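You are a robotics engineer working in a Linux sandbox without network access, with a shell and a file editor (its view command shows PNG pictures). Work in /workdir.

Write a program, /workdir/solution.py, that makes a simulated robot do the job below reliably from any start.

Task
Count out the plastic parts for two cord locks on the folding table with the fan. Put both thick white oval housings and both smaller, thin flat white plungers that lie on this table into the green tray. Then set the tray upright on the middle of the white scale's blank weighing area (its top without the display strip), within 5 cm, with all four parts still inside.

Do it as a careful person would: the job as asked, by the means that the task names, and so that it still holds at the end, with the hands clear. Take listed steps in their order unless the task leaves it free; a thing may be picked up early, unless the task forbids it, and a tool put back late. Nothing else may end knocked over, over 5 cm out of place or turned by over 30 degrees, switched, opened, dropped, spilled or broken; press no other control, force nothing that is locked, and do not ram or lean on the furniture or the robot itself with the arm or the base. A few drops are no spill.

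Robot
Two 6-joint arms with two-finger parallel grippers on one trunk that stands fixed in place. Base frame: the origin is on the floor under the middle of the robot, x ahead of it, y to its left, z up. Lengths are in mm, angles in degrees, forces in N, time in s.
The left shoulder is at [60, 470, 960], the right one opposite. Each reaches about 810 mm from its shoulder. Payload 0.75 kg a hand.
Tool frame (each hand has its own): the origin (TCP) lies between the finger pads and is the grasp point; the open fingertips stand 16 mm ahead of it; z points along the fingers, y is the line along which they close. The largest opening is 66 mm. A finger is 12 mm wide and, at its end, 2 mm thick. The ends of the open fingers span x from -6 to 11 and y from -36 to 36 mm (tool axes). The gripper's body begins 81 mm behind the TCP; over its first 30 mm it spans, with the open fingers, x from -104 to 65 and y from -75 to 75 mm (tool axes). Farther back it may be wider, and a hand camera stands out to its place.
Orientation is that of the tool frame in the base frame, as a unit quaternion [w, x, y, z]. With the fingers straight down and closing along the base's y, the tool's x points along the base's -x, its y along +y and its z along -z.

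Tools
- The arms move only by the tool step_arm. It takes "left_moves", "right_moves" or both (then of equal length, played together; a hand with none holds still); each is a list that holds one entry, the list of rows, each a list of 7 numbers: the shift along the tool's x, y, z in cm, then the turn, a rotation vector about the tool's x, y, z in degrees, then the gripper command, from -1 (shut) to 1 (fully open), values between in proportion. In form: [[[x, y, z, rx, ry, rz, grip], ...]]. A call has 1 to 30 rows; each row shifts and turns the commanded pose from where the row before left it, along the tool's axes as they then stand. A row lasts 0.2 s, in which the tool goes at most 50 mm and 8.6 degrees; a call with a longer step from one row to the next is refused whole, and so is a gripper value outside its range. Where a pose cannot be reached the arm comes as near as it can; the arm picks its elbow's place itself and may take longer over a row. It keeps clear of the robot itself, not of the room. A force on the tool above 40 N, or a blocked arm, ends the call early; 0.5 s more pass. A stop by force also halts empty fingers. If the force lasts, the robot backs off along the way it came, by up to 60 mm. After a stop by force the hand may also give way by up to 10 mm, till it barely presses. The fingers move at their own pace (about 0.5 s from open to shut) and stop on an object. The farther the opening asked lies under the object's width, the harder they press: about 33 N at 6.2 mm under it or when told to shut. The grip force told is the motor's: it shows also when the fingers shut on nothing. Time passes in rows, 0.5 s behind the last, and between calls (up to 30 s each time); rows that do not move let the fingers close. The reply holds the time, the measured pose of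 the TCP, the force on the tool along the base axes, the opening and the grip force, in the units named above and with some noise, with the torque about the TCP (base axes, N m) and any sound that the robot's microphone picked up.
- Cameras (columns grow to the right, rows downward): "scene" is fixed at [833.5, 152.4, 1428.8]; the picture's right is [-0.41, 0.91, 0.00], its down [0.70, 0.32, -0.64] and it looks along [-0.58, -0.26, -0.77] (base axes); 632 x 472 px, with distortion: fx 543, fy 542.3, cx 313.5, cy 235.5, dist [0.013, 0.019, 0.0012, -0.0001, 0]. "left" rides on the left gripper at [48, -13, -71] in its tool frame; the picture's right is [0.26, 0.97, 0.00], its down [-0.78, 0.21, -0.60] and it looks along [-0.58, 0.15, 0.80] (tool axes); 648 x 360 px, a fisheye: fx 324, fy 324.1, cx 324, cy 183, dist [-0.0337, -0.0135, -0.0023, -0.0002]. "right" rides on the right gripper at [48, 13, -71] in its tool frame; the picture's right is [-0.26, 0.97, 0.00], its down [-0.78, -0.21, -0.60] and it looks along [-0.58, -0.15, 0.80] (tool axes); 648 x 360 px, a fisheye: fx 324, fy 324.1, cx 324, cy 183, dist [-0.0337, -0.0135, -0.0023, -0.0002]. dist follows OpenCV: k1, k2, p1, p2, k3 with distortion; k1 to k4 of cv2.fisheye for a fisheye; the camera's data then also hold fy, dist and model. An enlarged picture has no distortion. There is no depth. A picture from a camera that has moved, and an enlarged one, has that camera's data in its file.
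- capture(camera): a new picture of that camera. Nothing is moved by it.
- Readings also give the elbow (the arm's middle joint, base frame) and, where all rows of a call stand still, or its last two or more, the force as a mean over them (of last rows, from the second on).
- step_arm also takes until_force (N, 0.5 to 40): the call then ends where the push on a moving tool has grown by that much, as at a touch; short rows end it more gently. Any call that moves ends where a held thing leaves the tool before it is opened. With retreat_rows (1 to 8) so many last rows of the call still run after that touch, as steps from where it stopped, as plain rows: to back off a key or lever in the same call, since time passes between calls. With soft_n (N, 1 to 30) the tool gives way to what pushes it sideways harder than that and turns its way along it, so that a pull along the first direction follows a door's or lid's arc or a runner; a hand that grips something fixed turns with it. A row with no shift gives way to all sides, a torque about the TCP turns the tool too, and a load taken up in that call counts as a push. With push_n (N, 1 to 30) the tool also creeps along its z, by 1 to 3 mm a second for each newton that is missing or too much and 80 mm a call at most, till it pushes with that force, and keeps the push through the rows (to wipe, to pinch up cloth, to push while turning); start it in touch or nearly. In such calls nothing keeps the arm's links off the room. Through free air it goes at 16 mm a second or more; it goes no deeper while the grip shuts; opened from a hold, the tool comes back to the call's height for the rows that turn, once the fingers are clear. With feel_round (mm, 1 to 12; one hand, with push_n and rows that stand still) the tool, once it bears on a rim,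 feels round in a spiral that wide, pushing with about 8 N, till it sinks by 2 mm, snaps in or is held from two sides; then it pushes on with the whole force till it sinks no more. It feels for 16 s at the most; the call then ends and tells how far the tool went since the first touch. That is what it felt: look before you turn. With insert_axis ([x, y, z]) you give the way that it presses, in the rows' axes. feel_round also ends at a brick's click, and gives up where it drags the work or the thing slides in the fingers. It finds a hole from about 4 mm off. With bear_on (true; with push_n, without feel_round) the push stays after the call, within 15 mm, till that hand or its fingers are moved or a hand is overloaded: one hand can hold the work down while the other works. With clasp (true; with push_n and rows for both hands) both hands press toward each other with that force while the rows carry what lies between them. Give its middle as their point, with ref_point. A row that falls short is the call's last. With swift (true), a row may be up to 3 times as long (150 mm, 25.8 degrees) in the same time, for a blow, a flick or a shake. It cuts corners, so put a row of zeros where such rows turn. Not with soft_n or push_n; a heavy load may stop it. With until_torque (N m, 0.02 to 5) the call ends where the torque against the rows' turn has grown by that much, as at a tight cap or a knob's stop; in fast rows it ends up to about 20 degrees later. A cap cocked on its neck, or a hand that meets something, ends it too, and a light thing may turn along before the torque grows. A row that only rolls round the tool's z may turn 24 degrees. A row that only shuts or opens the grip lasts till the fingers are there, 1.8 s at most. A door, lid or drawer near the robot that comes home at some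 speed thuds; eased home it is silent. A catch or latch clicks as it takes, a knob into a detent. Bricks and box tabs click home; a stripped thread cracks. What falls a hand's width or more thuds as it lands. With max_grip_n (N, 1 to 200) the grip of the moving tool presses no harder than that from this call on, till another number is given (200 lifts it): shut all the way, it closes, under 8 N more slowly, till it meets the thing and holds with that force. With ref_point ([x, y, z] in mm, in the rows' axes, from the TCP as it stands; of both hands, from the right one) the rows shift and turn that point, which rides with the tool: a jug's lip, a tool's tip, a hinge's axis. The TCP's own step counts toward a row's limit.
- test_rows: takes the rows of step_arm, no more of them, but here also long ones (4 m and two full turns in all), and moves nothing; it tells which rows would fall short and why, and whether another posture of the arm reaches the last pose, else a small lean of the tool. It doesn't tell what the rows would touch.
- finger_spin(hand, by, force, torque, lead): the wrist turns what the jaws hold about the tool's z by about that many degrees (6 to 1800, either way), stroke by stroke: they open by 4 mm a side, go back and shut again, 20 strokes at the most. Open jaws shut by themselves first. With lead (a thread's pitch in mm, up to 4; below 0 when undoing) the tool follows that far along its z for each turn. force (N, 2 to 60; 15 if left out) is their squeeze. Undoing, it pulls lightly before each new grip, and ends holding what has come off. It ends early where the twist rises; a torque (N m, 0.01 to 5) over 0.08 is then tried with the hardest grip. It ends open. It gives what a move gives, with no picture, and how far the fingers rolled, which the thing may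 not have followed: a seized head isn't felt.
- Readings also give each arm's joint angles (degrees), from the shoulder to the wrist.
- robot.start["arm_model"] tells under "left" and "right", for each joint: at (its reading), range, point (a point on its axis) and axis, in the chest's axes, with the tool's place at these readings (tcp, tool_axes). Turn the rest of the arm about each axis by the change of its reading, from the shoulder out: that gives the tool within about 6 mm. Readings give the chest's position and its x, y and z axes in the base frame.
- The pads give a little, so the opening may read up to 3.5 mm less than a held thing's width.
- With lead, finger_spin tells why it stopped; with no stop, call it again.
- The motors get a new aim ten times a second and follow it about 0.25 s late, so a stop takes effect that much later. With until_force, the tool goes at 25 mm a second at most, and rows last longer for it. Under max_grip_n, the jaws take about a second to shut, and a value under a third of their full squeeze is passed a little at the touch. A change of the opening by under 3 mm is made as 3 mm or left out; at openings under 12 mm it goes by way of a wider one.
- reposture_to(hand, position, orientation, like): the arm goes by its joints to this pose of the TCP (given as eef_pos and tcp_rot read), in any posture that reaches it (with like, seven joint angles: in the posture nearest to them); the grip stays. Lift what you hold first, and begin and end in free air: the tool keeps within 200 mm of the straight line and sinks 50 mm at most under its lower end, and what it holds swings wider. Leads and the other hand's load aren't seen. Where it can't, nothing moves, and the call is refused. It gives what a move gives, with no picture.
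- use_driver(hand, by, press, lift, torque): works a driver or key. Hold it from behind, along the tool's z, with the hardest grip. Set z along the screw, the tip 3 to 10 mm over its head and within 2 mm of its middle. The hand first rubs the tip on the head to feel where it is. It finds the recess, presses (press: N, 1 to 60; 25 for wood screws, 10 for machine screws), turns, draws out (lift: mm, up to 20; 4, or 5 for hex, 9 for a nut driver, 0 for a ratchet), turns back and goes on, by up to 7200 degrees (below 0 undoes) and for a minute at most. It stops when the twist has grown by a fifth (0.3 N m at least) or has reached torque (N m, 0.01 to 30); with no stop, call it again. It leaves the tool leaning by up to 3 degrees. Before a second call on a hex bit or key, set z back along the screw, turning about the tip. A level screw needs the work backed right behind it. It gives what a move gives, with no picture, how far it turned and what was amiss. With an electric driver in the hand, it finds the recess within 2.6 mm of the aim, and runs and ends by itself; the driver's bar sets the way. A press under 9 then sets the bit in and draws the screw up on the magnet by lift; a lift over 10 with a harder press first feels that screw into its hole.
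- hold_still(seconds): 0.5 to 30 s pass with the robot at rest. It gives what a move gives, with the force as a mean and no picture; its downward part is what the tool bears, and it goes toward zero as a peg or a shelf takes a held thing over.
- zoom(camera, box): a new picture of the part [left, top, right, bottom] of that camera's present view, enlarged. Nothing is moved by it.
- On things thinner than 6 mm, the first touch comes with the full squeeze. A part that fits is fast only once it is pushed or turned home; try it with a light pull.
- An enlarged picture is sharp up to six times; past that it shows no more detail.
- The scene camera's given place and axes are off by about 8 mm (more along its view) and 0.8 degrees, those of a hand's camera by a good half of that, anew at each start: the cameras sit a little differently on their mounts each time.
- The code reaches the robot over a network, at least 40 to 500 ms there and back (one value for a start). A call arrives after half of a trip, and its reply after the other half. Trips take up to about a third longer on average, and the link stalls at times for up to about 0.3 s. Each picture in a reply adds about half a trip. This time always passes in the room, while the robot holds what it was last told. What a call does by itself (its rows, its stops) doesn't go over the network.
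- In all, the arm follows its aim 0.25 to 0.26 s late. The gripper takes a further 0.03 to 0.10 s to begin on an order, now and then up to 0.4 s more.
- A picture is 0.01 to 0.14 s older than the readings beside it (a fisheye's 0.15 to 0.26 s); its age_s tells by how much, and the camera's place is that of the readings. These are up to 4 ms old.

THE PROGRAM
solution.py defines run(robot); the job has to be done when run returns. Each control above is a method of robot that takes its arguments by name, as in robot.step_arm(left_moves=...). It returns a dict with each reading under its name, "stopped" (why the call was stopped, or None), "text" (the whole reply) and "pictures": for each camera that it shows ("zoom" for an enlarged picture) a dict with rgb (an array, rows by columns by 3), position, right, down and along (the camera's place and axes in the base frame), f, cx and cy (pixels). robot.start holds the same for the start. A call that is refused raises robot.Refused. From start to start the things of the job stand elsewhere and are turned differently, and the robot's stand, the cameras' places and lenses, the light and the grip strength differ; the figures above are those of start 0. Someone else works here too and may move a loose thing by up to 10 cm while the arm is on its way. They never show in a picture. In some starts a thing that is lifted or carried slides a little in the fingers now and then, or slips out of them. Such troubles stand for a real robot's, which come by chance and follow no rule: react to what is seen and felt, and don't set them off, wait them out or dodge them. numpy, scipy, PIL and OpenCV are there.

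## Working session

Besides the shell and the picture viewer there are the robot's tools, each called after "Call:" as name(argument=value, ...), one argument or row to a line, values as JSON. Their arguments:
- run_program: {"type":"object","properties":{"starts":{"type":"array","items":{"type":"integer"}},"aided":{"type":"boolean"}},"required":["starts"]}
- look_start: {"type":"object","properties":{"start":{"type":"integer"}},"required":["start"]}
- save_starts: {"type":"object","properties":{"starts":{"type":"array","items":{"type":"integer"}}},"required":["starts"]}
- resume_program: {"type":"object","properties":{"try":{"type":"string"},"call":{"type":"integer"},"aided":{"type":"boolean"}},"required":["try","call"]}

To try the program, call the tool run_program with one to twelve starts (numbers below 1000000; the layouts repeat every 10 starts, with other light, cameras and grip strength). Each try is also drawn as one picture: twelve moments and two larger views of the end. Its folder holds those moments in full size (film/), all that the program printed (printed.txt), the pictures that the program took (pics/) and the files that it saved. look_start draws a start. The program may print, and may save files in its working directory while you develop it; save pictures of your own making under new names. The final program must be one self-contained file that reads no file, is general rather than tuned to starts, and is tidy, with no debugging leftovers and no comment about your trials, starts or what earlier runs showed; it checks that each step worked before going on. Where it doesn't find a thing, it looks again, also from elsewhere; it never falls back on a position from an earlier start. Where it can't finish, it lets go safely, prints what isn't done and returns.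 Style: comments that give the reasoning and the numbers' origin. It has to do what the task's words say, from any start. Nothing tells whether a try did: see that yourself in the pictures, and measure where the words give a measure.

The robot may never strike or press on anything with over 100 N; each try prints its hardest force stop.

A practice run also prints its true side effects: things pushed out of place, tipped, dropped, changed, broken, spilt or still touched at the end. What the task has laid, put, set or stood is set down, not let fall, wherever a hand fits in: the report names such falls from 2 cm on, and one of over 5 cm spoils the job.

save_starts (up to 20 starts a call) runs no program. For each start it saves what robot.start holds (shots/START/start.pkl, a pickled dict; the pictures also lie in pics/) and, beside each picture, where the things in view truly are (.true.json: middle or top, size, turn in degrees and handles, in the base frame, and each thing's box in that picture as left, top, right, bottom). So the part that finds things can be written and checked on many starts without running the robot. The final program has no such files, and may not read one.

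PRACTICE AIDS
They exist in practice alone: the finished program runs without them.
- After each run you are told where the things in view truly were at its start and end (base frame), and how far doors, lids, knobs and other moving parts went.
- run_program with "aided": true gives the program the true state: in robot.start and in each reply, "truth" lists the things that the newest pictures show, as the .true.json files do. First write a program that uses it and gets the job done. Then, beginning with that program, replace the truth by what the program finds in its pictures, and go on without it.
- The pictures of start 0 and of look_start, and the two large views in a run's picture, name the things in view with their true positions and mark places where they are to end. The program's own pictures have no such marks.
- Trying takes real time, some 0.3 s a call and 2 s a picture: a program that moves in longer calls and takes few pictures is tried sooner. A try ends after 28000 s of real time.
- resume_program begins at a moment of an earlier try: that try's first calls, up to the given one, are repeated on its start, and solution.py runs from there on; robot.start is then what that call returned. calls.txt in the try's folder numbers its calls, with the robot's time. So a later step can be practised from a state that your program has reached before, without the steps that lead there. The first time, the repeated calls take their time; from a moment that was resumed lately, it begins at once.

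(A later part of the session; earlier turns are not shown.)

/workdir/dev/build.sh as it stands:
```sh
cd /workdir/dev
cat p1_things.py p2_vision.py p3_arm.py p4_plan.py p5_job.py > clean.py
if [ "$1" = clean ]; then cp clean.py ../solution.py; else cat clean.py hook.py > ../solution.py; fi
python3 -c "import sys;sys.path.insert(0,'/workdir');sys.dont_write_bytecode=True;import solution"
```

```bash
cd /workdir/dev && cat p3_arm.py
```

```text
# -------------------------------------------------------------------------------------- the arms

UPPER_ARM, FOREARM, HAND = 305.9, 300.0, 199.7   # link lengths, from the arm model
MAX_STRETCH = 570.0   # shoulder to wrist; from 585 of the 606 mm on, friction reads as the 40 N that stop a call
OPEN = 66.0
FULL_GRIP, PART_GRIP = 200.0, 10.0               # N; a hard squeeze could shoot a rounded part away
# The tray's 0.4 N, 65 mm out, pry the 20 mm pads apart with 2.5 N. If it tips in the fingers, a hard
# squeeze would snap it level and fling the parts out; under 8 N the fingers close slowly.
TRAY_GRIP = 6.0
TIP_Z, TIP_X = 16.0, (0.4, 10.5)                 # tool: the edge in which a finger ends
TIP = np.array([5.5, 0.0, TIP_Z])                # tool: midway between those two edges
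FINGERS_DOWN = np.diag([-1.0, 1.0, -1.0])
BENCH_X, BENCH_Z = 181.0, 833.0                  # front and top of the bench that the arms stand on

# By friction and weight, waist, shoulder and elbow stop short of their command by SAG + FRICTION
# when they last turned left or down, and by SAG - FRICTION otherwise (command less reading).
SAG, FRICTION = np.array([0.0, -0.27, -0.07]), np.array([0.12, 1.0, 0.4])


def attitude(heading, lean=0.0, roll=0.0):
    """Tool axes with the fingers down and the camera facing along `heading`.

    A lean points the fingers that way too and keeps both tips level; a roll tips them toward the tool's -y.
    """
    return turn(Z, heading) @ FINGERS_DOWN @ turn(X, roll) @ turn(Y, -lean)


def lean_of(R):
    return -np.degrees(np.arcsin(R[2, 0]))


@lru_cache
def hand_points(opening):
    """Tool: points on the hand's surface."""
    # A finger is a wedge that widens and thickens from its tip; `h` is the way back from there.
    points = [(x, side * (opening / 2 + y), TIP_Z - h)
              for h in (0, 4, 8, 14, 20, 27, 34, 42, 52, 65, 80) for side in (-1, 1)
              for x in np.linspace(TIP_X[0] - 1 - 0.33 * h, TIP_X[1] + 1 + 0.25 * h, 3)
              for y in (0, min(2 + 0.42 * h, 28))]
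    for low, high, counts in (((-25, -80, -112), (25, 80, -70), (2, 7, 2)),       # finger rail
                              ((35, -28, -90), (66, 28, -58), (2, 3, 2)),         # camera
                              ((-112, -28, -145), (-45, 28, -78), (3, 3, 2)),     # bracket opposite it
                              ((-32, -32, -235), (32, 32, -130), (3, 3, 4))):     # wrist
        points += itertools.product(*map(np.linspace, low, high, counts))
    return np.array(points)


@dataclass(eq=False)
class Pose:
    p: np.ndarray
    R: np.ndarray

    @classmethod
    def putting(cls, tool_point, place, R):
        return cls(np.asarray(place, float) - R @ tool_point, R)

    def of(self, tool_points):
        return self.p + tool_points @ self.R.T

    def shifted(self, shift):
        return Pose(self.p + shift, self.R)

    def angle_to(self, other):
        return np.degrees(Rotation.from_matrix(self.R.T @ other.R).magnitude())


def find_mount_error(view, pose, opening):
    """Tool: how far a hand's camera sits from its stated place, and the share of edges that agree.

    The fingers are in every picture and their shape is known, so the shift is sought that lays their
    edges on the steps from dark to light.
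    """
    points, normals = [], []
    for side in (-1, 1):
        near, far = (np.array([x, side * opening / 2, TIP_Z]) for x in TIP_X[::-1])
        outer = near + [0, side * 1.7, 0]
        inside = view.project(pose.of(near + [2, side * 3, -18]))
        for a, b in ((near, far), (far, far + [-6, side * 1.3, -24]), (outer, outer + [4.8, side * 10, -24])):
            line = pose.of(np.linspace(a, b, 10)[1:-1])
            first, last = view.project(line[[0, -1]])
            normal = (last - first)[::-1] * [1, -1] / norm(last - first)
            points += list(line)
            normals += [normal * np.sign(normal @ (first - inside))] * len(line)
    points, normals = np.array(points), np.array(normals)
    shift = np.zeros(3)
    for span, step, pixels in ((24, 2, 5), (4, 0.8, 2.5), (1.2, 0.3, 1.2)):
        steps = np.arange(-span, span + step / 2, step)
        shifts = shift + np.array(list(itertools.product(steps, repeat=3)))
        uv = view.project(points - (shifts @ pose.R.T)[:, None])
        value = cv2.GaussianBlur(view.value, (0, 0), pixels / 2)
        light, dark = (cv2.remap(value, (uv + way * pixels * normals).astype(np.float32), None,
                                 cv2.INTER_LINEAR, borderMode=cv2.BORDER_REPLICATE) for way in (1, -1))
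        rise = (light - dark) / value.max()
        best = np.argmax((np.sign(rise) * np.sqrt(np.abs(rise))).mean(1))
        shift = shifts[best]
    return shift, float(np.mean(rise[best] > 0.08))


def fit_outline(view, pose, opening, guess):
    """The tray or the scale as placed from the fingertips, and the motion that mends views from that pose.

    A hand is tilted some degrees and raised some millimetres from its reading, which in a slanting view
    stretches a thing by up to a sixth. Its size is known, so these errors are fitted along with its place.
    The thing is None unless a tenth of its outline shows where it should, beyond twice what shows elsewhere.
    """
    unseen = None, Pose(np.zeros(3), np.eye(3))
    hand, step = hand_points(round(opening)), 1.5
    covers = [hand[(side * hand[:, 1] > 0) & (hand[:, 2] > -40)] for side in (-1, 1)]
    if opening < 30:   # the part between the fingers
        covers.append(TIP + list(itertools.product((-15, 15), (-12, 12), (-10, 4))))
    xy = grid(guess.xy, guess.shape.length, step)
    beside = guess.outlines_from(view.position, xy).min(0)
    free, own = (view.from_above(layer, xy, guess.top) > 0.5
                 for layer in (view.free_of(map(pose.of, covers)), view.colours_of(guess.shape)[0]))
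    # The opening takes away what is no wider than a part.
    own = free * cv2.morphologyEx((own & (beside < 35) | ~free).astype(np.uint8), cv2.MORPH_OPEN, disc(7))
    if own[beside < -20].sum() <= 0.5 * free[beside < -20].sum():
        return unseen
    # Both things are convex, so an edge that lies inside the hull belongs to something in front.
    hull = cv2.fillConvexPoly(0 * own, cv2.convexHull(cv2.findNonZero(own)), 1)
    edge = (own > cv2.erode(hull, disc(2))) & ndimage.binary_dilation(free > own) & ndimage.binary_erosion(free)
    rays = np.insert(xy[edge], 2, guess.top, axis=1) - view.position

    def outcome(errors):
        """Six errors, each in units of its usual size."""
        x, y, yaw, tilt_x, tilt_y, height = errors * [25, 25, 8, 3.5, 3.5, 6]
        thing = replace(guess, xy=guess.xy + [x, y], yaw=guess.yaw + yaw)
        motion = Pose.putting(pose.of(TIP), pose.of(TIP) + height * Z, turn([tilt_x, tilt_y, 0], 1))
        eye, lines = motion.of(view.position), rays @ motion.R.T
        # Blur widens a thing by about a step. On a shaded outer wall its colour may end at any depth.
        gaps = thing.outlines_from(eye, eye[:2] + lines[:, :2] * (thing.top - eye[2]) / lines[:, 2:]) - step
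        return thing, motion, np.minimum(gaps[0], 0) + np.maximum(gaps.min(0), 0)

    # A point's pull fades beyond `near` mm. Some ten neighbours err together by 1.5 mm, so each counts as 5.
    errors = np.zeros(6)
    for near in (12, 3):
        errors = least_squares(lambda e: np.r_[near * np.arctan(outcome(e)[2] / near) / 5, e], errors).x
    thing, motion, gaps = outcome(errors)
    score = np.where(np.abs(gaps) < 3, step, -2 * step).sum() / (2 * (guess.shape.length + guess.shape.width))
    return (replace(thing, score=score), motion) if score > 0.1 else unseen


class Arm:
    def __init__(self, robot, side):
        self.robot, self.side = robot, side
        self.shoulder = np.add(robot.start["chest position"], robot.start["arm_model"][side]["point"][1])
        self.reading = robot.start
        self.opening = OPEN            # as commanded
        self.sense = np.zeros(3)       # the way waist, shoulder and elbow last turned, -1 to 1
        self.mount_error, self.mount_score = np.zeros(3), 0.0
        self.height_error = 0.0        # the fingertips' height reading less TABLE_Z when on the table
        self.mount = (robot.start["pictures"][side]["position"] - self.pose.p) @ self.pose.R

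    @property
    def pose(self):
        quaternion = np.roll(self.reading[self.side + "_tcp_rot"], -1)
        return Pose(np.array(self.reading[self.side + "_eef_pos"]) - self.height_error * Z,
                    Rotation.from_quat(quaternion).as_matrix())

    @property
    def tip(self):
        return self.pose.of(TIP)

    @property
    def width(self):
        return self.reading[self.side + "_gripper_width"]

    @property
    def holding(self):
        """Shut on nothing the fingers read 0, on the tray's wall 2.5 mm, on a part over 10 mm."""
        return self.opening == 0 and self.width > 0.9

    # ---- geometry

    def wrist(self, pose):
        return pose.p - HAND * pose.R[:, 2]

    def stretch(self, pose):
        return norm(self.wrist(pose) - self.shoulder)

    def posture(self, pose):
        """The angles of waist, shoulder and elbow, the elbow's place, and the axis that it bends about."""
        w = self.wrist(pose) - self.shoulder
        d = np.clip(norm(w), 50, UPPER_ARM + FOREARM - 1)
        raised = np.arctan2(w[2], norm(w[:2])) + np.arccos(
            (UPPER_ARM ** 2 + d * d - FOREARM ** 2) / (2 * UPPER_ARM * d))
        bent = np.arccos((d * d - UPPER_ARM ** 2 - FOREARM ** 2) / (2 * UPPER_ARM * FOREARM))
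        ahead = np.append(w[:2] / norm(w[:2]), 0)
        elbow = self.shoulder + UPPER_ARM * (np.cos(raised) * ahead + np.sin(raised) * Z)
        return np.array([bearing(w), -np.degrees(raised), np.degrees(bent)]), elbow, np.cross(Z, ahead)

    def wrist_bend(self, pose):
        """How far the hand points down from the forearm's line."""
        _, elbow, axis = self.posture(pose)
        forearm, fingers = self.wrist(pose) - elbow, pose.R[:, 2]
        return np.degrees(np.arctan2(np.cross(forearm, fingers) @ axis, forearm @ fingers))

    def tilt_and_twist(self, pose):
        """The tool's tilt from straight down (a rotation vector), and its heading less the arm's."""
        axis = np.cross(-Z, pose.R[:, 2])
        tilt = axis / (norm(axis) + 1e-9) * np.degrees(np.arcsin(min(norm(axis), 1)))
        heading = bearing(turn(tilt, -1) @ -pose.R[:, 0])
        return tilt, wrap(heading - bearing(pose.p - self.shoulder))

    def between(self, start, end, count):
        """Poses along a straight way, the last being `end`. The wrist never turns through its stop."""
        ends = [np.r_[pose.p, tilt, twist + bearing(pose.p - self.shoulder)]
                for pose in (start, end) for tilt, twist in [self.tilt_and_twist(pose)]]
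        return [Pose(v[:3], turn(v[3:6], 1) @ attitude(v[6])) for v in np.linspace(*ends, count + 1)[1:]]

    def command_for(self, pose):
        """The command under which the soft joints come to rest at the pose."""
        _, elbow, axis = self.posture(pose)
        waist_lead, shoulder_lead, elbow_lead = SAG + FRICTION * self.sense
        for pivot, rotation in ((elbow, turn(axis, elbow_lead)), (self.shoulder, turn(axis, shoulder_lead)),
                                (self.shoulder, turn(Z, waist_lead))):
            pose = Pose(pivot + rotation @ (pose.p - pivot), rotation @ pose.R)
        return pose

    # ---- moving

    def play(self, rows, **options):
        held = self.holding
        grip = 2 * self.opening / OPEN - 1
        for i in range(0, len(rows), 30):
            moves = [[float(v) for v in (*row, grip)] for row in rows[i:i + 30]]
            self.reading = self.robot.step_arm(**{self.side + "_moves": [moves]}, **options)
            reason = self.reading["stopped"]
            if reason:
                if "now the measured one" in reason:
                    self.sense = -SAG / FRICTION
                # Fingers that lost their load take up to a second to shut and show it.
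                self.reading = self.robot.hold_still(seconds=1.5)
                raise Setback(reason)
        if held and not self.holding:
            raise Setback("the fingers are shut on nothing")

    def move(self, *goals, pace=22.0, settle=1):
        """Go straight from the measured pose through the goals, `pace` mm a row.

        Starting from the measured pose makes each move mend the error of the one before. A joint that
        turns back adds up to 26 mm and 3 degrees to a row, which leaves 22 mm and 5 degrees of its limits.
        The last, still row lets the arm rest before a picture, which is up to 0.26 s old.
        """
        pose, rows = self.pose, []
        if self.stretch(goals[-1]) > max(MAX_STRETCH, self.stretch(pose)) + 10:
            raise Setback(f"the {self.side} arm would have to stretch too far")
        command, angles = self.command_for(pose), self.posture(pose)[0]
        for goal in goals:
            turning = 8 * pose.angle_to(self.between(pose, goal, 8)[0])
            count = int(max(norm(goal.p - pose.p) / pace, turning / 5)) + 1
            for pose in self.between(pose, goal, count):
                last, last_angles, angles = command, angles, self.posture(pose)[0]
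                self.sense = np.clip(self.sense + (angles - last_angles) / 0.3, -1, 1)
                command = self.command_for(pose)
                rows.append([*(last.R.T @ (command.p - last.p) / 10),
                             *Rotation.from_matrix(last.R.T @ command.R).as_rotvec(degrees=True)])
        self.play(rows + [np.zeros(6)] * settle)
        # Friction and sag alone leave the hand up to about 15 mm off.
        if norm(self.pose.p - pose.p) > 25:
            raise Setback(f"the {self.side} hand did not get where it was sent")

    def steer(self, *goals, alarm=lambda: False):
        """Go in legs of 30 mm or 15 degrees, so that a load which has little room under it keeps its height.

        If the alarm is raised after a leg, the hand backs off and False is returned. It goes up and only a
        little way back, as the load may have ridden over what it met.
        """
        for goal in goals:
            legs = int(max(norm(goal.p - self.pose.p) / 30, goal.angle_to(self.pose) / 15)) + 1
            for pose in self.between(self.pose, goal, legs):
                leg = pose.of(TIP) - self.tip
                self.move(pose, pace=12, settle=0)
                if alarm():
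                    self.move(self.pose.shifted(8 * Z - leg / 4), pace=12, settle=0)
                    return False
        return True

    def rise_to(self, tip_z, pace=22.0):
        """Straight up until the fingertips read this height, which has to be so before going sideways."""
        for _ in range(7):
            if self.tip[2] > tip_z - 2.5:
                return
            self.move(self.pose.shifted((tip_z - self.tip[2]) * Z), pace=pace, settle=0)
        raise Setback(f"the {self.side} hand does not rise")

    def grip(self, opening, **limit):
        """Four rows and the 0.5 s after them cover the fingers' slowest way and their latest start."""
        self.opening = float(np.clip(opening, 0, OPEN))
        self.play([np.zeros(6)] * 4, **limit)

    def ease_to(self, goal, back):
        """Come to the goal from the direction `back`. If something is in the way, back off and return False.

        A blocked step of 8 mm presses with about 6 N, too little to make the tray jump. A free one gains
        4 mm or more, except for the first, which friction may swallow.
        """
        ways = [(self.pose.p - goal.p) @ back]
        while ways[-1] > 3 and (len(ways) < 3 or ways[-2] - ways[-1] > 2):
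            self.move(goal.shifted(max(ways[-1] - 8, 0) * back), pace=6, settle=0)
            ways.append((self.pose.p - goal.p) @ back)
        if ways[-1] > 7:
            self.move(self.pose.shifted(20 * back), pace=10, settle=0)
        return ways[-1] <= 7

    def lower_to_touch(self, expected):
        """Lower the fingertips toward the expected place in 2 mm steps until the hand no longer follows.

        The force reading is mostly friction, but the height stops dead at a touch. Friction alone may
        hold the arm for a step, so two are asked for, and up to five the earlier it stops. They press with
        10 N at most, which is then eased.
        """
        heights, steps = [self.tip[2]], 5
        while len(heights) <= steps or np.ptp(heights[-1 - steps:]) > 0.7:
            if heights[-1] < TABLE_Z - 15:
                raise Setback("nothing was felt where the table should be")
            sideways = np.clip(0.5 * (expected - self.tip)[:2], -1, 1)
            self.move(self.pose.shifted(np.append(sideways, -2)), settle=0)
            heights.append(self.tip[2])
            steps = 2 + int(3 * ramp(heights[-1] - expected[2], 0, 9))
        self.play([[*(self.pose.R.T @ Z * (2 * steps - 1) / 10), 0, 0, 0]])

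    def feel_table(self):
        """With the fingers standing on the table, mend the height readings by it."""
        error = min(self.pose.of(np.array([x, 0, TIP_Z]))[2] for x in TIP_X) - TABLE_Z
        # The readings err by some millimetres; more than that is the height of the scale or the tray.
        if error > 14:
            raise Setback("the fingers stand on something other than the table")
        self.height_error += error

    def forget_table(self):
        """The error that was felt belongs to that posture; in another it may as well have the opposite sign."""
        self.height_error = 0.0

    # ---- looking

    def sight(self, distance):
        """Tool: a point on the camera's line of sight that passes just beyond the fingertips' middle."""
        eye = self.mount + self.mount_error
        line = TIP + 8 * Z - eye
        return eye + distance * line / norm(line)

    def view_of(self, picture):
        return View(picture, self.pose.R @ self.mount_error - self.height_error * Z)

    def look(self):
        picture = self.robot.capture(camera=self.side)["pictures"][self.side]
        if self.mount_score < 0.95 and self.width > 60:
            error, score = find_mount_error(View(picture, -self.height_error * Z), self.pose, self.width)
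            if score > max(self.mount_score, 0.6):
                self.mount_error, self.mount_score = error, score
        return self.view_of(picture)

    def zoom(self, box):
        return self.view_of(self.robot.zoom(camera=self.side, box=box)["pictures"]["zoom"])

    def fit(self, view, guess):
        return fit_outline(view, self.pose, self.width, guess)


class SceneCamera:
    def __init__(self, robot):
        self.robot = robot

    def look(self):
        return View(self.robot.capture(camera="scene")["pictures"]["scene"])

    def zoom(self, box):
        return View(self.robot.zoom(camera="scene", box=box)["pictures"]["zoom"])
```

```bash
cd /workdir/dev && cat mock.py hook.py stress2.py
```

```text
import sys,io,contextlib,traceback,os,time
os.environ['OMP_NUM_THREADS']='1';os.environ['OPENBLAS_NUM_THREADS']='1'
HOOK='hook' in sys.argv
exec(open('/workdir/dev/clean.py').read())
from geo import truth
SAG=SAG*1e-3;FRICTION=FRICTION*1e-3
W=None
class World:
    class Refused(Exception): pass
    def __init__(s,seed,trouble):
        g=s.g=np.random.default_rng(seed);s.ev=[];s.trouble=trouble
        if seed<10:
            T=truth(seed);f=lambda n:[t for t in T if t['name']==n and 'centre' in t]
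            s.scale=Thing(SCALE,np.array(f('kitchen scale')[0]['centre'][:2]));t=f('green parts tray')[0];s.tray=Thing(TRAY,np.array(t['centre'][:2]),t['yaw'])
            s.parts=[]
            for sh in(HOUSING,PLUNGER):
                for t in f('cord lock '+sh.name):
                    if all(norm(p.xy-t['centre'][:2])>5 for p in s.parts): s.parts.append(Thing(sh,np.array(t['centre'][:2]),t['yaw']))
            s.o=s.scale.xy
        else:
            s.o=np.array([g.choice([420.,470,470,520]),g.choice([140.,140,190,190,240,290])]);s.scale=Thing(SCALE,s.o);s.parts=[];s.tray=None
            while 1:
                t=Thing(TRAY,s.o+[g.uniform(-80,10),g.uniform(-280,-165)],g.choice([0,90])+g.uniform(-25,25))
                if s.free(t) : s.tray=t;break
            for sh in(HOUSING,HOUSING,PLUNGER,PLUNGER):
                while 1:
                    t=Thing(sh,np.array([g.uniform(255,530),g.uniform(-380,200)]),g.uniform(0,360))
                    if s.free(t) and min(norm(t.xy-[60,470]),norm(t.xy-[60,-470]))<565: s.parts.append(t);break
        s.fan=Thing(FAN,s.o+[219,-355]);s.beaker=s.o+[-70,-640]
        s.cmd={'left':Pose(np.array([399,125,942.]),attitude(0)),'right':Pose(np.array([350,-280,930.]),attitude(0))};s.act=dict(s.cmd)
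        s.w={'left':66,'right':66};s.held={};s.calls=0;s.moves=int(trouble);s.slips=int(trouble);s.worst={}
        s.start=s.read(None);s.start.update({'chest position':[0,0,960.],'arm_model':{k:{'point':[0,[60,y,0]]} for k,y in(('left',470),('right',-470))},'pictures':{k:s.pic(k) for k in s.cmd}})
    def free(s,t,me=None):
        pts=t.at(grid(0,np.array([t.shape.length,t.shape.width])/2-3,3).reshape(-1,2))
        if (pts[:,0]<s.o[0]-238+0.105*(s.o[1]-pts[:,1])).any() or (pts[:,1]>s.o[1]+135).any(): return False
        if norm(pts-s.o-[219,-355]).min()<116 or norm(pts-s.o-[-70,-640]).min()<70 or (pts[:,1]<s.o[1]-640).any(): return False
        return all(o is me or o is None or o.beside(pts).min()>(4 if o in s.parts else 14) for o in [s.tray,s.scale,*s.parts] if not(me is s.tray and o in s.parts and me.beside(o.xy)<0))
    def pic(s,k):
        if k=='scene': p,R=np.array([400,0,1500.]),FINGERS_DOWN
        else: a=s.act[k];p,R=a.of(np.array([48,-13 if k=='left' else 13,-71])),a.R@turn(Y,-36)
        return dict(rgb=np.zeros((40,64,3),np.uint8),position=p,right=R[:,1],down=-R[:,0],along=R[:,2],f=200,cx=32,cy=20)
    def read(s,st):
        r={'stopped':st,'text':''}
        for k,a in s.act.items(): r.update({k+'_eef_pos':list(a.p),k+'_tcp_rot':list(np.roll(Rotation.from_matrix(a.R).as_quat(),1)),k+'_gripper_width':s.w[k],k+'_wrist_force':[0,0,0]})
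        return r
    def capture(s,camera): return {'pictures':{camera:s.pic(camera)},'text':''}
    def zoom(s,camera,box): assert box;return {'pictures':{'zoom':s.pic(camera)},'text':''}
    def settray(s,t):
        o=s.tray;s.parts=[replace(p,xy=t.at((p.xy-o.xy)@o.axes),yaw=p.yaw+t.yaw-o.yaw) if o.beside(p.xy)<-6 else p for p in s.parts];s.tray=t
    def hold_still(s,seconds): return s.read(None)
    def step_arm(s,max_grip_n=None,**kw):
        (k,rows),=kw.items();k=k[:-6];rows=np.array(rows[0]);s.calls+=1;g=s.g;st=None
        if norm(rows[:,:3]).max()>5 or norm(rows[:,3:6]).max()>8.6 or len(rows)>30: s.ev.append('REFUSED');raise s.Refused('long')
        for r in rows:
            c=s.cmd[k];c=s.cmd[k]=Pose(c.of(r[:3]*10),c.R@turn(r[3:6],1));tip=c.of(TIP);h=s.held.get(k)
            gr=lambda xy:718 if s.scale.beside(xy)<0 else 700
            floor=gr(s.tray.xy)+h[2] if h and h[0]=='tray' else s.tray.base+3 if s.tray.beside(tip)<-6 else gr(tip)
            a=s.act[k]=c.shifted(max(0,floor-tip[2])*Z);tip=a.of(TIP);want=(r[6]+1)*33
            pts=a.of(hand_points(round(s.w[k])));ot=s.act['left' if k=='right' else 'right']
            for n,d in(('fan',norm(pts-s.fan.foot-265*Z).min()-142),('beaker',np.maximum(norm(pts[:,:2]-s.beaker)-36,pts[:,2]-805).min()),('bottle',np.maximum(norm(pts[:,:2]-s.beaker-[10,-150])-50,pts[:,2]-970).min()),('bench',np.maximum(pts[:,0]-181,pts[:,2]-833).min()),('hand',norm(pts-ot.of(-80*Z)).min()-125)):
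                s.worst[n]=min(s.worst.get(n,999),int(d))
                if HOOK and d<6: _log('!! NEAR',n,int(d),_s(a))
            if h:
                if h[0]=='tray': s.settray(replace(s.tray,xy=tip[:2]+h[1],base=tip[2]-h[2]))
                else: s.parts[h[0]]=replace(s.parts[h[0]],xy=tip[:2])
                slip=s.slips and g.random()<.008
                if want>s.w[k] or slip:
                    del s.held[k];s.w[k]=want
                    if h[0]=='tray': s.tray=replace(s.tray,base=gr(s.tray.xy))
                    if slip and h[0]!='tray' and -20<s.tray.beside(tip)<3:
                        p=s.parts[h[0]];u=(p.xy-s.tray.xy)/norm(p.xy-s.tray.xy);s.parts[h[0]]=replace(p,xy=p.xy+u*(5-s.tray.beside(tip)))
                    if slip: s.slips-=1;s.ev.append('slip'+str(h[0]));st='slipped';break
            elif want<1 and s.w[k]>1:
                s.w[k]=0
                if abs(s.tray.beside(tip)+8)<12 and tip[2]<s.tray.top-5: s.held[k]=('tray',s.tray.xy-tip[:2],tip[2]-s.tray.base);s.w[k]=2
                else:
                  for i,p in enumerate(s.parts):
                    if norm(p.xy-tip[:2])<7 and tip[2]<703: s.held[k]=(i,);s.w[k]=p.shape.width if abs(wrap(bearing(a.R[:,1])-p.yaw,180))>45 else p.shape.length
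            else: s.w[k]=want
            if s.moves and len(rows)>4 and g.random()<.004:
                t=[s.tray,s.scale,s.parts[g.integers(4)]][g.integers(3)]
                if (t is s.scale and s.scale.beside(s.tray.xy)>60) or (t is s.tray and t.base==700 and not(h and h[0]=='tray')) or (t in s.parts and s.tray.beside(t.xy)>0 and not h):
                    for _ in range(20):
                        n=replace(t,xy=t.xy+g.uniform(40,100)*toward(g.uniform(0,360)),yaw=t.yaw+g.uniform(-25,25))
                        if s.free(n,t):
                            s.moves-=1;s.ev.append('moved %s %s at call %d'%(t.shape.name,np.round(n.xy),s.calls))
                            if t is s.tray: s.settray(n)
                            elif t is s.scale: s.scale=n
                            else: s.parts[s.parts.index(t)]=n
                            break
        return s.read(st)
def find_outline(view,guess,half,turning=90,apart_from=None):
    t={TRAY:W.tray,SCALE:W.scale,FAN:W.fan}[guess.shape];d=wrap(t.yaw-guess.yaw,180)
    if (abs(t.xy-guess.xy)<=half).all() and abs(d)<=turning+6: return replace(guess,xy=t.xy+W.g.normal(0,1,2),yaw=guess.yaw+d,score=.7)
    return replace(guess,score=0.)
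def fit_outline(view,pose,o,guess): return likeliest(find_outline(view,guess,30,15)),Pose(np.zeros(3),np.eye(3))
def traded_area(a,b,t): return 2*t.shape.width*norm(t.xy-{TRAY:W.tray,SCALE:W.scale}[t.shape].xy)
def face_scale(view,s): return replace(s,yaw=W.scale.yaw)
def find_posts(*a): return [Thing(POST,W.beaker+d) for d in([0,0],[10,10],[-10,10])]
def find_table(views,xy): return np.minimum(xy[...,0]-(W.o[0]-248+0.105*(W.o[1]-xy[...,1])),W.o[1]+140-xy[...,1]).clip(0)
def find_specks(view): return [p.xy+W.g.normal(0,4,2) for p in W.parts if W.tray.beside(p.xy)>0 and W.scale.beside(p.xy)>0]
def find_parts(view,middle,half,base=700.,least=0): return [replace(p,base=base,score=.9,xy=p.xy+W.g.normal(0,.5,2)) for p in W.parts if (abs(p.xy-middle)<=half).all()]
def find_mount_error(*a): return np.zeros(3),1.
View.box_round=lambda *a:[0,0,9,9]
if HOOK: os.chdir('/tmp');exec(open('/workdir/dev/hook.py').read())
def one(a):
    global W
    W=World(*a);o=io.StringIO();t=time.time();s0='scale %s tray %s'%(W.scale.xy,np.round(W.tray.xy))
    try:
        with contextlib.redirect_stdout(o): run(W)
    except Exception: return False,'%s CRASH %s'%(a,traceback.format_exc()[-500:]),W.worst
    ok=norm(W.tray.xy-W.scale.at(BLANK_MIDDLE))<30 and all(W.tray.beside(p.xy)<-9 for p in W.parts) and 'Done' in o.getvalue()
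    L=Counter(l[9:] for l in o.getvalue().split('\n') if 'Setback' in l)
    return ok and min(W.worst.values())>5 and sum(L.values())<4,'%s ok=%s %s %s %s out%s %s %.0fs'%(a,ok,s0+' end calls %d off %.0f'%(W.calls,norm(W.tray.xy-W.scale.at(BLANK_MIDDLE))),W.ev,dict(L),[np.round(p.xy).tolist() for p in W.parts if W.tray.beside(p.xy)>-9],{k:v for k,v in W.worst.items() if v<15},time.time()-t),W.worst
if __name__=='__main__':
    from multiprocessing import Pool
    a,b,tr=map(int,sys.argv[1:4])
    with Pool(2) as P: R=P.map(one,[(i,tr) for i in range(a,b)],1)
    for ok,m,w in R:
        if not ok or 'v' in sys.argv: print(m)
    print(sum(r[0] for r in R),'of',len(R),{k:min(r[2].get(k,999) for r in R) for k in R[0][2]})


# ======== dev hook
import time as _t, traceback as _tb, functools as _ft
np.set_printoptions(precision=1,suppress=True,linewidth=220)
_F=[None];_TR={};_N=[0,0,0.0]
def _log(*a):
    if _F[0] is None: _F[0]=open('log.txt','w')
    print(*a,file=_F[0],flush=True)
def _s(x):
    if isinstance(x,Thing):
        key={'tray':'tray','scale':'kitchen scale','fan':'desk fan','housing':'cord','plunger':'cord'}.get(x.shape.name,'?')
        c=[(n,t) for n,ts in _TR.items() for t in ts if (n==key or (key in('cord','tray') and key in n))]
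        e=''
        if c:
            n,t=min(c,key=lambda t:norm(x.xy-t[1]['centre'][:2]));e=' err%s'%np.round(x.xy-t['centre'][:2]).astype(int)
            if key=='cord' and x.shape.name not in n: e+='!TYPE'
        return '%s(%.0f,%.0f y%.0f b%.0f s%.2f%s)'%(x.shape.name,*x.xy,x.yaw,x.base-700,x.score,e)
    if isinstance(x,Pose): return 'P(%s h%.0f t%.0f)'%(np.round(x.of(TIP),1),bearing(-x.R[:,0]),np.degrees(np.arccos(min(1,-x.R[2,2]))))
    if isinstance(x,Choice): return 'C(%.1f %s %s %s %s st%.0f)'%(x.cost,x.arm.side,_s(x.pose),x.span or '',x.hold or '',x.arm.stretch(x.pose))
    if isinstance(x,Arm): return x.side
    if isinstance(x,View): return 'pic%s'%getattr(x,'n','')
    if isinstance(x,Shape): return x.name
    if isinstance(x,(list,tuple)): return '['+' '.join(_s(y) for y in x)+']'
    if isinstance(x,(Job,Room,Watch)) or hasattr(x,'__next__'): return ''
    if isinstance(x,float): return '%.1f'%x
    return str(x)
def _wrap(f,name,pre=False):
    @_ft.wraps(f)
    def g(*a,**k):
        if pre: _log('>>',name,*[_s(x) for x in a],'call',_N[0],'t=%.0f'%_N[2])
        r=f(*a,**k)
        if not pre: _log('  ',name,*[_s(x) for x in a[:1] if isinstance(x,View)],'->',(_s(r[0]),r[1] and Rotation.from_matrix(r[1].R).as_rotvec(degrees=True)[:2],r[1] and round((r[1].of(a[1].of(TIP))-a[1].of(TIP))[2].item(),1)) if name=='fit_outline' else _s(r) if name!='find_posts' else [tuple(int(v) for v in p.xy) for p in r])
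        return r
    return g
for _n in('find_outline','face_scale','find_posts','find_parts','cheapest','find_mount_error','fit_outline'): globals()[_n]=_wrap(globals()[_n],_n)
for _n in [n for n,f in vars(Job).items() if callable(f) and n not in('__init__','other','clear_height','travel','missing','tray_in_place','is_free','let_go','viewpoints','rest','best_look','take_up','follow_tray')]: setattr(Job,_n,_wrap(getattr(Job,_n),_n,True))
Watch.follow=_wrap(Watch.follow,'follow')
_vi=View.__init__
def _vinit(s,*a,**k): _vi(s,*a,**k);s.n=_N[1]
View.__init__=_vinit
_mv=Arm.move;_lt=Arm.lower_to_touch;_gr=Arm.grip;_Q=[None]
def _move(s,*g,**k):
    _mv(s,*g,**k)
    if _Q[0] is not None: _Q[0].append(round(float(s.tip[2]),1))
    else: _log('   move',s.side,_s(g[-1]),'err',s.tip-g[-1].of(TIP),'F',np.array(s.reading[s.side+'_wrist_force']),'via '+_s(g[0]) if len(g)>1 else '')
def _low(s,*a,**k):
    _Q[0]=[round(float(s.tip[2]),1)]
    try: return _lt(s,*a,**k)
    finally: _log('   touch',s.side,_Q[0],'xyerr',(s.tip-a[0])[:2],'z %.1f'%s.tip[2],'F',np.array(s.reading[s.side+'_wrist_force']));_Q[0]=None
_ea=Arm.ease_to
def _ease(s,*a):
    _Q[0]=[round(float(s.tip[2]),1)];r=None
    try: r=_ea(s,*a);return r
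    finally: _log('   ease' if r else '!! ease BLOCKED',s.side,_Q[0],'err',s.tip-a[0].of(TIP),'F',np.array(s.reading[s.side+'_wrist_force']));_Q[0]=None
Arm.ease_to=_ease
_st=Arm.steer
def _steer(s,*a,**k):
    _Q[0]=[round(float(s.tip[2]),1)];r=None
    try: r=_st(s,*a,**k);return r
    finally: _log('   steer' if r is not False else '!! steer ALARM',s.side,_Q[0],_s(a[-1]),'err',s.tip-a[-1].of(TIP));_Q[0]=None
Arm.steer=_steer
def _grip(s,o,*a,**k):
    _gr(s,o,*a,**k)
    if o<60:_log('   grip',s.side,'%.0f'%o,'->',s.width,_s(s.pose))
_lk=Arm.look
def _look(s):
    v=_lk(s)
    if s.holding and _TR:
        P=max((t for n,ts in _TR.items() if 'cord' in n for t in ts),key=lambda t:t['centre'][2]);T=_TR['green parts tray'][0]
        _log('   HELD tip',s.tip,'true part',P['centre'],'tilt',P.get('tilt'),'foot',P['foot_top_z'][0],'true tray',T['centre'],'=> tray in arm frame',np.array(T['centre'][:2])-P['centre'][:2]+s.tip[:2],'believed',_J[0].room.tray.xy)
    return v
Arm.look=_look
_ft_=Arm.feel_table
def _feel(s):
    h=s.height_error;_ft_(s);_log('   FELT %.1f total %.1f lean %.0f'%(s.height_error-h,s.height_error,lean_of(s.pose.R)))
Arm.feel_table=_feel
_J=[None];_ji=Job.__init__
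def _jinit(s,*a): _ji(s,*a);_J[0]=s
Job.__init__=_jinit
Arm.move=_move;Arm.lower_to_touch=_low;Arm.grip=_grip
_se=Setback.__init__
def _sinit(s,*a): _se(s,*a);_log('!! SETBACK',*a)
Setback.__init__=_sinit
class _Proxy:
    def __init__(s,r): s.r=r;s.start=r.start;s.Refused=r.Refused;s.note(r.start)
    def note(s,r):
        _N[2]=r.get('time_s',_N[2])
        T=r.get('truth') or []
        if isinstance(T,dict): T=T.get('things') or [t for v in T.values() for t in (v['things'] if isinstance(v,dict) else v)]
        new={}
        for t in T:
            if 'centre' in t: new.setdefault(t['name'],[]).append(t)
        for n,ts in new.items():
            if 'cord' not in n and n in _TR and len(ts)==1==len(_TR[n]) and norm(np.subtract(ts[0]['centre'],_TR[n][0]['centre']))>3: _log('   TRUTH moved',n,_TR[n][0]['centre'],'->',ts[0]['centre'],ts[0].get('yaw'),'tilt',ts[0].get('tilt'),'foot',ts[0].get('foot_top_z',[0])[0])
        _TR.update(new)
    def __getattr__(s,n):
        f=getattr(s.r,n)
        def g(**k):
            _N[0]+=1
            try: r=f(**k)
            except s.Refused as e: _log('!! REFUSED',n,e);raise
            if r.get('pictures'): _N[1]+=1
            if r.get('stopped') or 'ound' in r['text']: _log('!! STOP/SOUND call',_N[0],r['stopped'],[l for l in r['text'].split('\n') if 'ound' in l][:2])
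            s.note(r);return r
        return g
_run=run
def run(robot):
    t=_t.time()
    try: _run(_Proxy(robot))
    except Exception as e: _log(_tb.format_exc());print('CRASH',repr(e))
    finally: print('calls',_N[0],'pics',_N[1],'sim %.0f'%_N[2],'real %.0f'%(_t.time()-t),'cpu %.0f'%_t.process_time())

# ======== dev stress: the second part is carried 13 mm too low
_ch=Job.clear_height
Job.clear_height=lambda s,arm:_ch(s,arm)-13*(arm.holding and s.delivered==1)
```

```bash
cd /workdir/dev && sh build.sh clean && time python3 mock.py 0 10 0 && time python3 mock.py 10 30 1
```

```text
10 of 10 {'fan': 33, 'beaker': 37, 'bottle': 99, 'bench': 19, 'hand': 80}
(20, 1) ok=False scale [520. 140.] tray [ 482. -126.] end calls 630 off 262 ['moved scale [532.  65.] at call 44', 'sliptray'] {'slipped': 1} out[] {} 31s
(25, 1) ok=True scale [470. 140.] tray [ 390. -115.] end calls 319 off 1 ['slip1'] {'slipped': 1, 'the fingers closed to 2 mm, which is not the housing': 2, 'there is no safe way to grasp the part': 1} out[] {} 15s
18 of 20 {'fan': 22, 'beaker': 24, 'bottle': 28, 'bench': 8, 'hand': 51}
real	0m42.578s
user	1m22.295s
sys	0m0.088s

real	2m0.594s
user	3m54.522s
sys	0m0.203s
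```

```bash
cd /workdir/dev && python3 mock.py 20 21 1 hook; grep -n ">>\|!!" /tmp/log.txt | cut -c1-160 | head -150
```

```text
(20, 1) ok=False scale [520. 140.] tray [ 482. -126.] end calls 630 off 262 ['moved scale [532.  65.] at call 44', 'sliptray'] {'slipped': 1} out[] {} 31s
0 of 1 {'fan': 49, 'beaker': 144, 'bottle': 257, 'bench': 48, 'hand': 155}
1:>> next_step  call 0 t=0
2:>> survey  call 0 t=0
38:>> look_into_tray  call 11 t=0
39:>> inspect  tray(480,-126 y-5 b0 s0.70) 260 call 11 t=0
43:>> find_again  pic8 tray(480,-126 y-5 b0 s0.70) call 14 t=0
50:>> search  call 15 t=0
52:>> fetch  housing(330,-204 y26 b0 s0.90) call 17 t=0
53:>> watch  tray(480,-127 y-5 b0 s0.70) right call 17 t=0
56:>> choose_grasp  right housing(330,-204 y26 b0 s0.90)  call 19 t=0
62:>> pick  C(0.2 right P([ 328.8 -205.2  700. ] h26 t0) 16  st385) call 23 t=0
74:>> lay_in_tray  C(0.2 right P([ 328.8 -205.2  700. ] h26 t0) 16  st385)  call 41 t=0
90:>> next_step  call 76 t=0
92:>> look_into_tray  call 78 t=0
93:>> inspect  tray(479,-127 y-5 b0 s0.70) 260 call 78 t=0
96:>> find_again  pic34 tray(479,-127 y-5 b0 s0.70) call 80 t=0
103:>> search  call 81 t=0
105:>> fetch  housing(384,-22 y198 b0 s0.90) call 83 t=0
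106:>> watch  tray(482,-126 y-5 b0 s0.70) right call 83 t=0
109:>> choose_grasp  right housing(384,-22 y198 b0 s0.90)  call 85 t=0
115:>> pick  C(0.9 right P([327.  -22.8 700. ] h-20 t0) 18  st524) call 89 t=0
127:>> lay_in_tray  C(0.9 right P([327.  -22.8 700. ] h-20 t0) 18  st524)  call 107 t=0
143:>> next_step  call 144 t=0
145:>> look_into_tray  call 146 t=0
146:>> inspect  tray(483,-125 y-5 b0 s0.70) 260 call 146 t=0
150:>> find_again  pic60 tray(483,-125 y-5 b0 s0.70) call 149 t=0
157:>> search  call 150 t=0
159:>> fetch  housing(383,-21 y198 b0 s0.90) call 152 t=0
160:>> watch  tray(482,-126 y-5 b0 s0.70) right call 152 t=0
164:>> choose_grasp  right housing(383,-21 y198 b0 s0.90)  call 155 t=0
170:>> pick  C(0.9 right P([383.5 -21.4 700. ] h18 t10) 16  st530) call 159 t=0
182:>> lay_in_tray  C(0.9 right P([383.5 -21.4 700. ] h18 t10) 16  st530)  call 177 t=0
198:>> next_step  call 212 t=0
200:>> look_into_tray  call 214 t=0
201:>> inspect  tray(480,-127 y-5 b0 s0.70) 260 call 214 t=0
204:>> find_again  pic86 tray(480,-127 y-5 b0 s0.70) call 216 t=0
211:>> search  call 217 t=0
213:>> fetch  plunger(384,-208 y331 b0 s0.90) call 219 t=0
214:>> watch  tray(481,-126 y-5 b0 s0.70) right call 219 t=0
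217:>> choose_grasp  right plunger(384,-208 y331 b0 s0.90)  call 221 t=0
226:>> pick  C(0.2 right P([ 383.6 -207.2  700. ] h61 t0) 18  st424) call 225 t=0
238:>> lay_in_tray  C(0.2 right P([ 383.6 -207.2  700. ] h61 t0) 18  st424)  call 243 t=0
253:>> next_step  call 274 t=0
255:>> look_into_tray  call 276 t=0
256:>> inspect  tray(481,-126 y-5 b0 s0.70) 260 call 276 t=0
259:>> find_again  pic110 tray(481,-126 y-5 b0 s0.70) call 278 t=0
266:>> carry_tray  call 279 t=0
267:>> inspect  scale(522,139 y0 b0 s0.70) 340 call 279 t=0
271:>> find_again  pic112 scale(522,139 y0 b0 s0.70) call 282 t=0
276:>> find_again  pic113 scale(533,63 y-4 b0 s0.70) call 285 t=0
280:>> choose_tray_move  False call 285 t=0
283:>> watch  scale(530,65 y-4 b0 s0.70) right call 285 t=0
286:>> grasp_tray  right [180 0 -1 0] call 287 t=0
307:>> next_step  call 317 t=0
308:>> look_into_tray  call 318 t=0
309:>> inspect  tray(418,-142 y-5 b0 s0.70) 260 call 318 t=0
313:>> find_again  pic122 tray(418,-142 y-5 b0 s0.70) call 321 t=0
320:>> carry_tray  call 322 t=0
321:>> inspect  scale(530,65 y-4 b0 s0.70) 340 call 322 t=0
325:>> find_again  pic124 scale(530,65 y-4 b0 s0.70) call 325 t=0
329:>> choose_tray_move  False call 325 t=0
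332:>> watch  scale(529,64 y-4 b0 s0.70) right call 325 t=0
336:>> grasp_tray  right [180 0 -1 0] call 328 t=0
357:>> next_step  call 357 t=0
358:>> look_into_tray  call 358 t=0
359:>> inspect  tray(458,-142 y-5 b0 s0.70) 260 call 358 t=0
363:>> find_again  pic133 tray(458,-142 y-5 b0 s0.70) call 361 t=0
370:>> carry_tray  call 362 t=0
371:>> inspect  scale(529,64 y-4 b0 s0.70) 340 call 362 t=0
375:>> find_again  pic135 scale(529,64 y-4 b0 s0.70) call 365 t=0
379:>> choose_tray_move  False call 365 t=0
382:>> watch  scale(531,64 y-4 b0 s0.70) right call 365 t=0
386:>> grasp_tray  right [180 0 -1 0] call 368 t=0
407:>> next_step  call 397 t=0
408:>> look_into_tray  call 398 t=0
409:>> inspect  tray(418,-142 y-5 b0 s0.70) 260 call 398 t=0
413:>> find_again  pic144 tray(418,-142 y-5 b0 s0.70) call 401 t=0
420:>> carry_tray  call 402 t=0
421:>> inspect  scale(531,64 y-4 b0 s0.70) 340 call 402 t=0
425:>> find_again  pic146 scale(531,64 y-4 b0 s0.70) call 405 t=0
429:>> choose_tray_move  False call 405 t=0
432:>> watch  scale(531,65 y-4 b0 s0.70) right call 405 t=0
436:>> grasp_tray  right [270 0 1 12] call 408 t=0
457:>> next_step  call 437 t=0
458:>> look_into_tray  call 438 t=0
459:>> inspect  tray(458,-142 y-5 b0 s0.70) 260 call 438 t=0
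463:>> find_again  pic155 tray(458,-142 y-5 b0 s0.70) call 441 t=0
470:>> carry_tray  call 442 t=0
471:>> inspect  scale(531,65 y-4 b0 s0.70) 340 call 442 t=0
475:>> find_again  pic157 scale(531,65 y-4 b0 s0.70) call 445 t=0
479:>> choose_tray_move  False call 445 t=0
482:>> watch  scale(532,64 y-4 b0 s0.70) right call 445 t=0
486:>> grasp_tray  right [270 0 1 12] call 448 t=0
507:>> next_step  call 477 t=0
508:>> look_into_tray  call 478 t=0
509:>> inspect  tray(418,-142 y-5 b0 s0.70) 260 call 478 t=0
513:>> find_again  pic166 tray(418,-142 y-5 b0 s0.70) call 481 t=0
520:>> carry_tray  call 482 t=0
521:>> inspect  scale(532,64 y-4 b0 s0.70) 340 call 482 t=0
525:>> find_again  pic168 scale(532,64 y-4 b0 s0.70) call 485 t=0
529:>> choose_tray_move  False call 485 t=0
532:>> watch  scale(532,65 y-4 b0 s0.70) right call 485 t=0
536:>> grasp_tray  right [90 15 -1 22] call 488 t=0
557:>> next_step  call 517 t=0
558:>> look_into_tray  call 518 t=0
559:>> inspect  tray(458,-142 y-5 b0 s0.70) 260 call 518 t=0
563:>> find_again  pic177 tray(458,-142 y-5 b0 s0.70) call 521 t=0
570:>> carry_tray  call 522 t=0
571:>> inspect  scale(532,65 y-4 b0 s0.70) 340 call 522 t=0
575:>> find_again  pic179 scale(532,65 y-4 b0 s0.70) call 525 t=0
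579:>> choose_tray_move  False call 525 t=0
582:>> watch  scale(531,64 y-4 b0 s0.70) right call 525 t=0
586:>> grasp_tray  right [90 15 -1 22] call 528 t=0
607:>> next_step  call 557 t=0
608:>> look_into_tray  call 558 t=0
609:>> inspect  tray(418,-142 y-5 b0 s0.70) 260 call 558 t=0
613:>> find_again  pic188 tray(418,-142 y-5 b0 s0.70) call 561 t=0
620:>> carry_tray  call 562 t=0
621:>> inspect  scale(531,64 y-4 b0 s0.70) 340 call 562 t=0
625:>> find_again  pic190 scale(531,64 y-4 b0 s0.70) call 565 t=0
629:>> choose_tray_move  False call 565 t=0
632:>> watch  scale(533,65 y-4 b0 s0.70) right call 565 t=0
636:>> grasp_tray  right [180 0 -1 0] call 568 t=0
657:>> next_step  call 597 t=0
658:>> look_into_tray  call 598 t=0
659:>> inspect  tray(458,-142 y-5 b0 s0.70) 260 call 598 t=0
663:>> find_again  pic199 tray(458,-142 y-5 b0 s0.70) call 601 t=0
670:>> carry_tray  call 602 t=0
671:>> inspect  scale(533,65 y-4 b0 s0.70) 340 call 602 t=0
675:>> find_again  pic201 scale(533,65 y-4 b0 s0.70) call 605 t=0
679:>> choose_tray_move  False call 605 t=0
682:>> watch  scale(532,65 y-4 b0 s0.70) right call 605 t=0
686:>> grasp_tray  right [180 0 -1 0] call 608 t=0
707:>> next_step  call 637 t=0
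708:>> look_into_tray  call 638 t=0
709:>> inspect  tray(418,-142 y-5 b0 s0.70) 260 call 638 t=0
713:>> find_again  pic210 tray(418,-142 y-5 b0 s0.70) call 641 t=0
720:>> carry_tray  call 642 t=0
721:>> inspect  scale(532,65 y-4 b0 s0.70) 340 call 642 t=0
725:>> find_again  pic212 scale(532,65 y-4 b0 s0.70) call 645 t=0
729:>> choose_tray_move  False call 645 t=0
732:>> watch  scale(531,64 y-4 b0 s0.70) right call 645 t=0
736:>> grasp_tray  right [270 0 1 12] call 648 t=0
757:>> next_step  call 677 t=0
758:>> look_into_tray  call 678 t=0
759:>> inspect  tray(458,-142 y-5 b0 s0.70) 260 call 678 t=0
763:>> find_again  pic221 tray(458,-142 y-5 b0 s0.70) call 681 t=0
770:>> carry_tray  call 682 t=0
771:>> inspect  scale(531,64 y-4 b0 s0.70) 340 call 682 t=0
775:>> find_again  pic223 scale(531,64 y-4 b0 s0.70) call 685 t=0
779:>> choose_tray_move  False call 685 t=0
```

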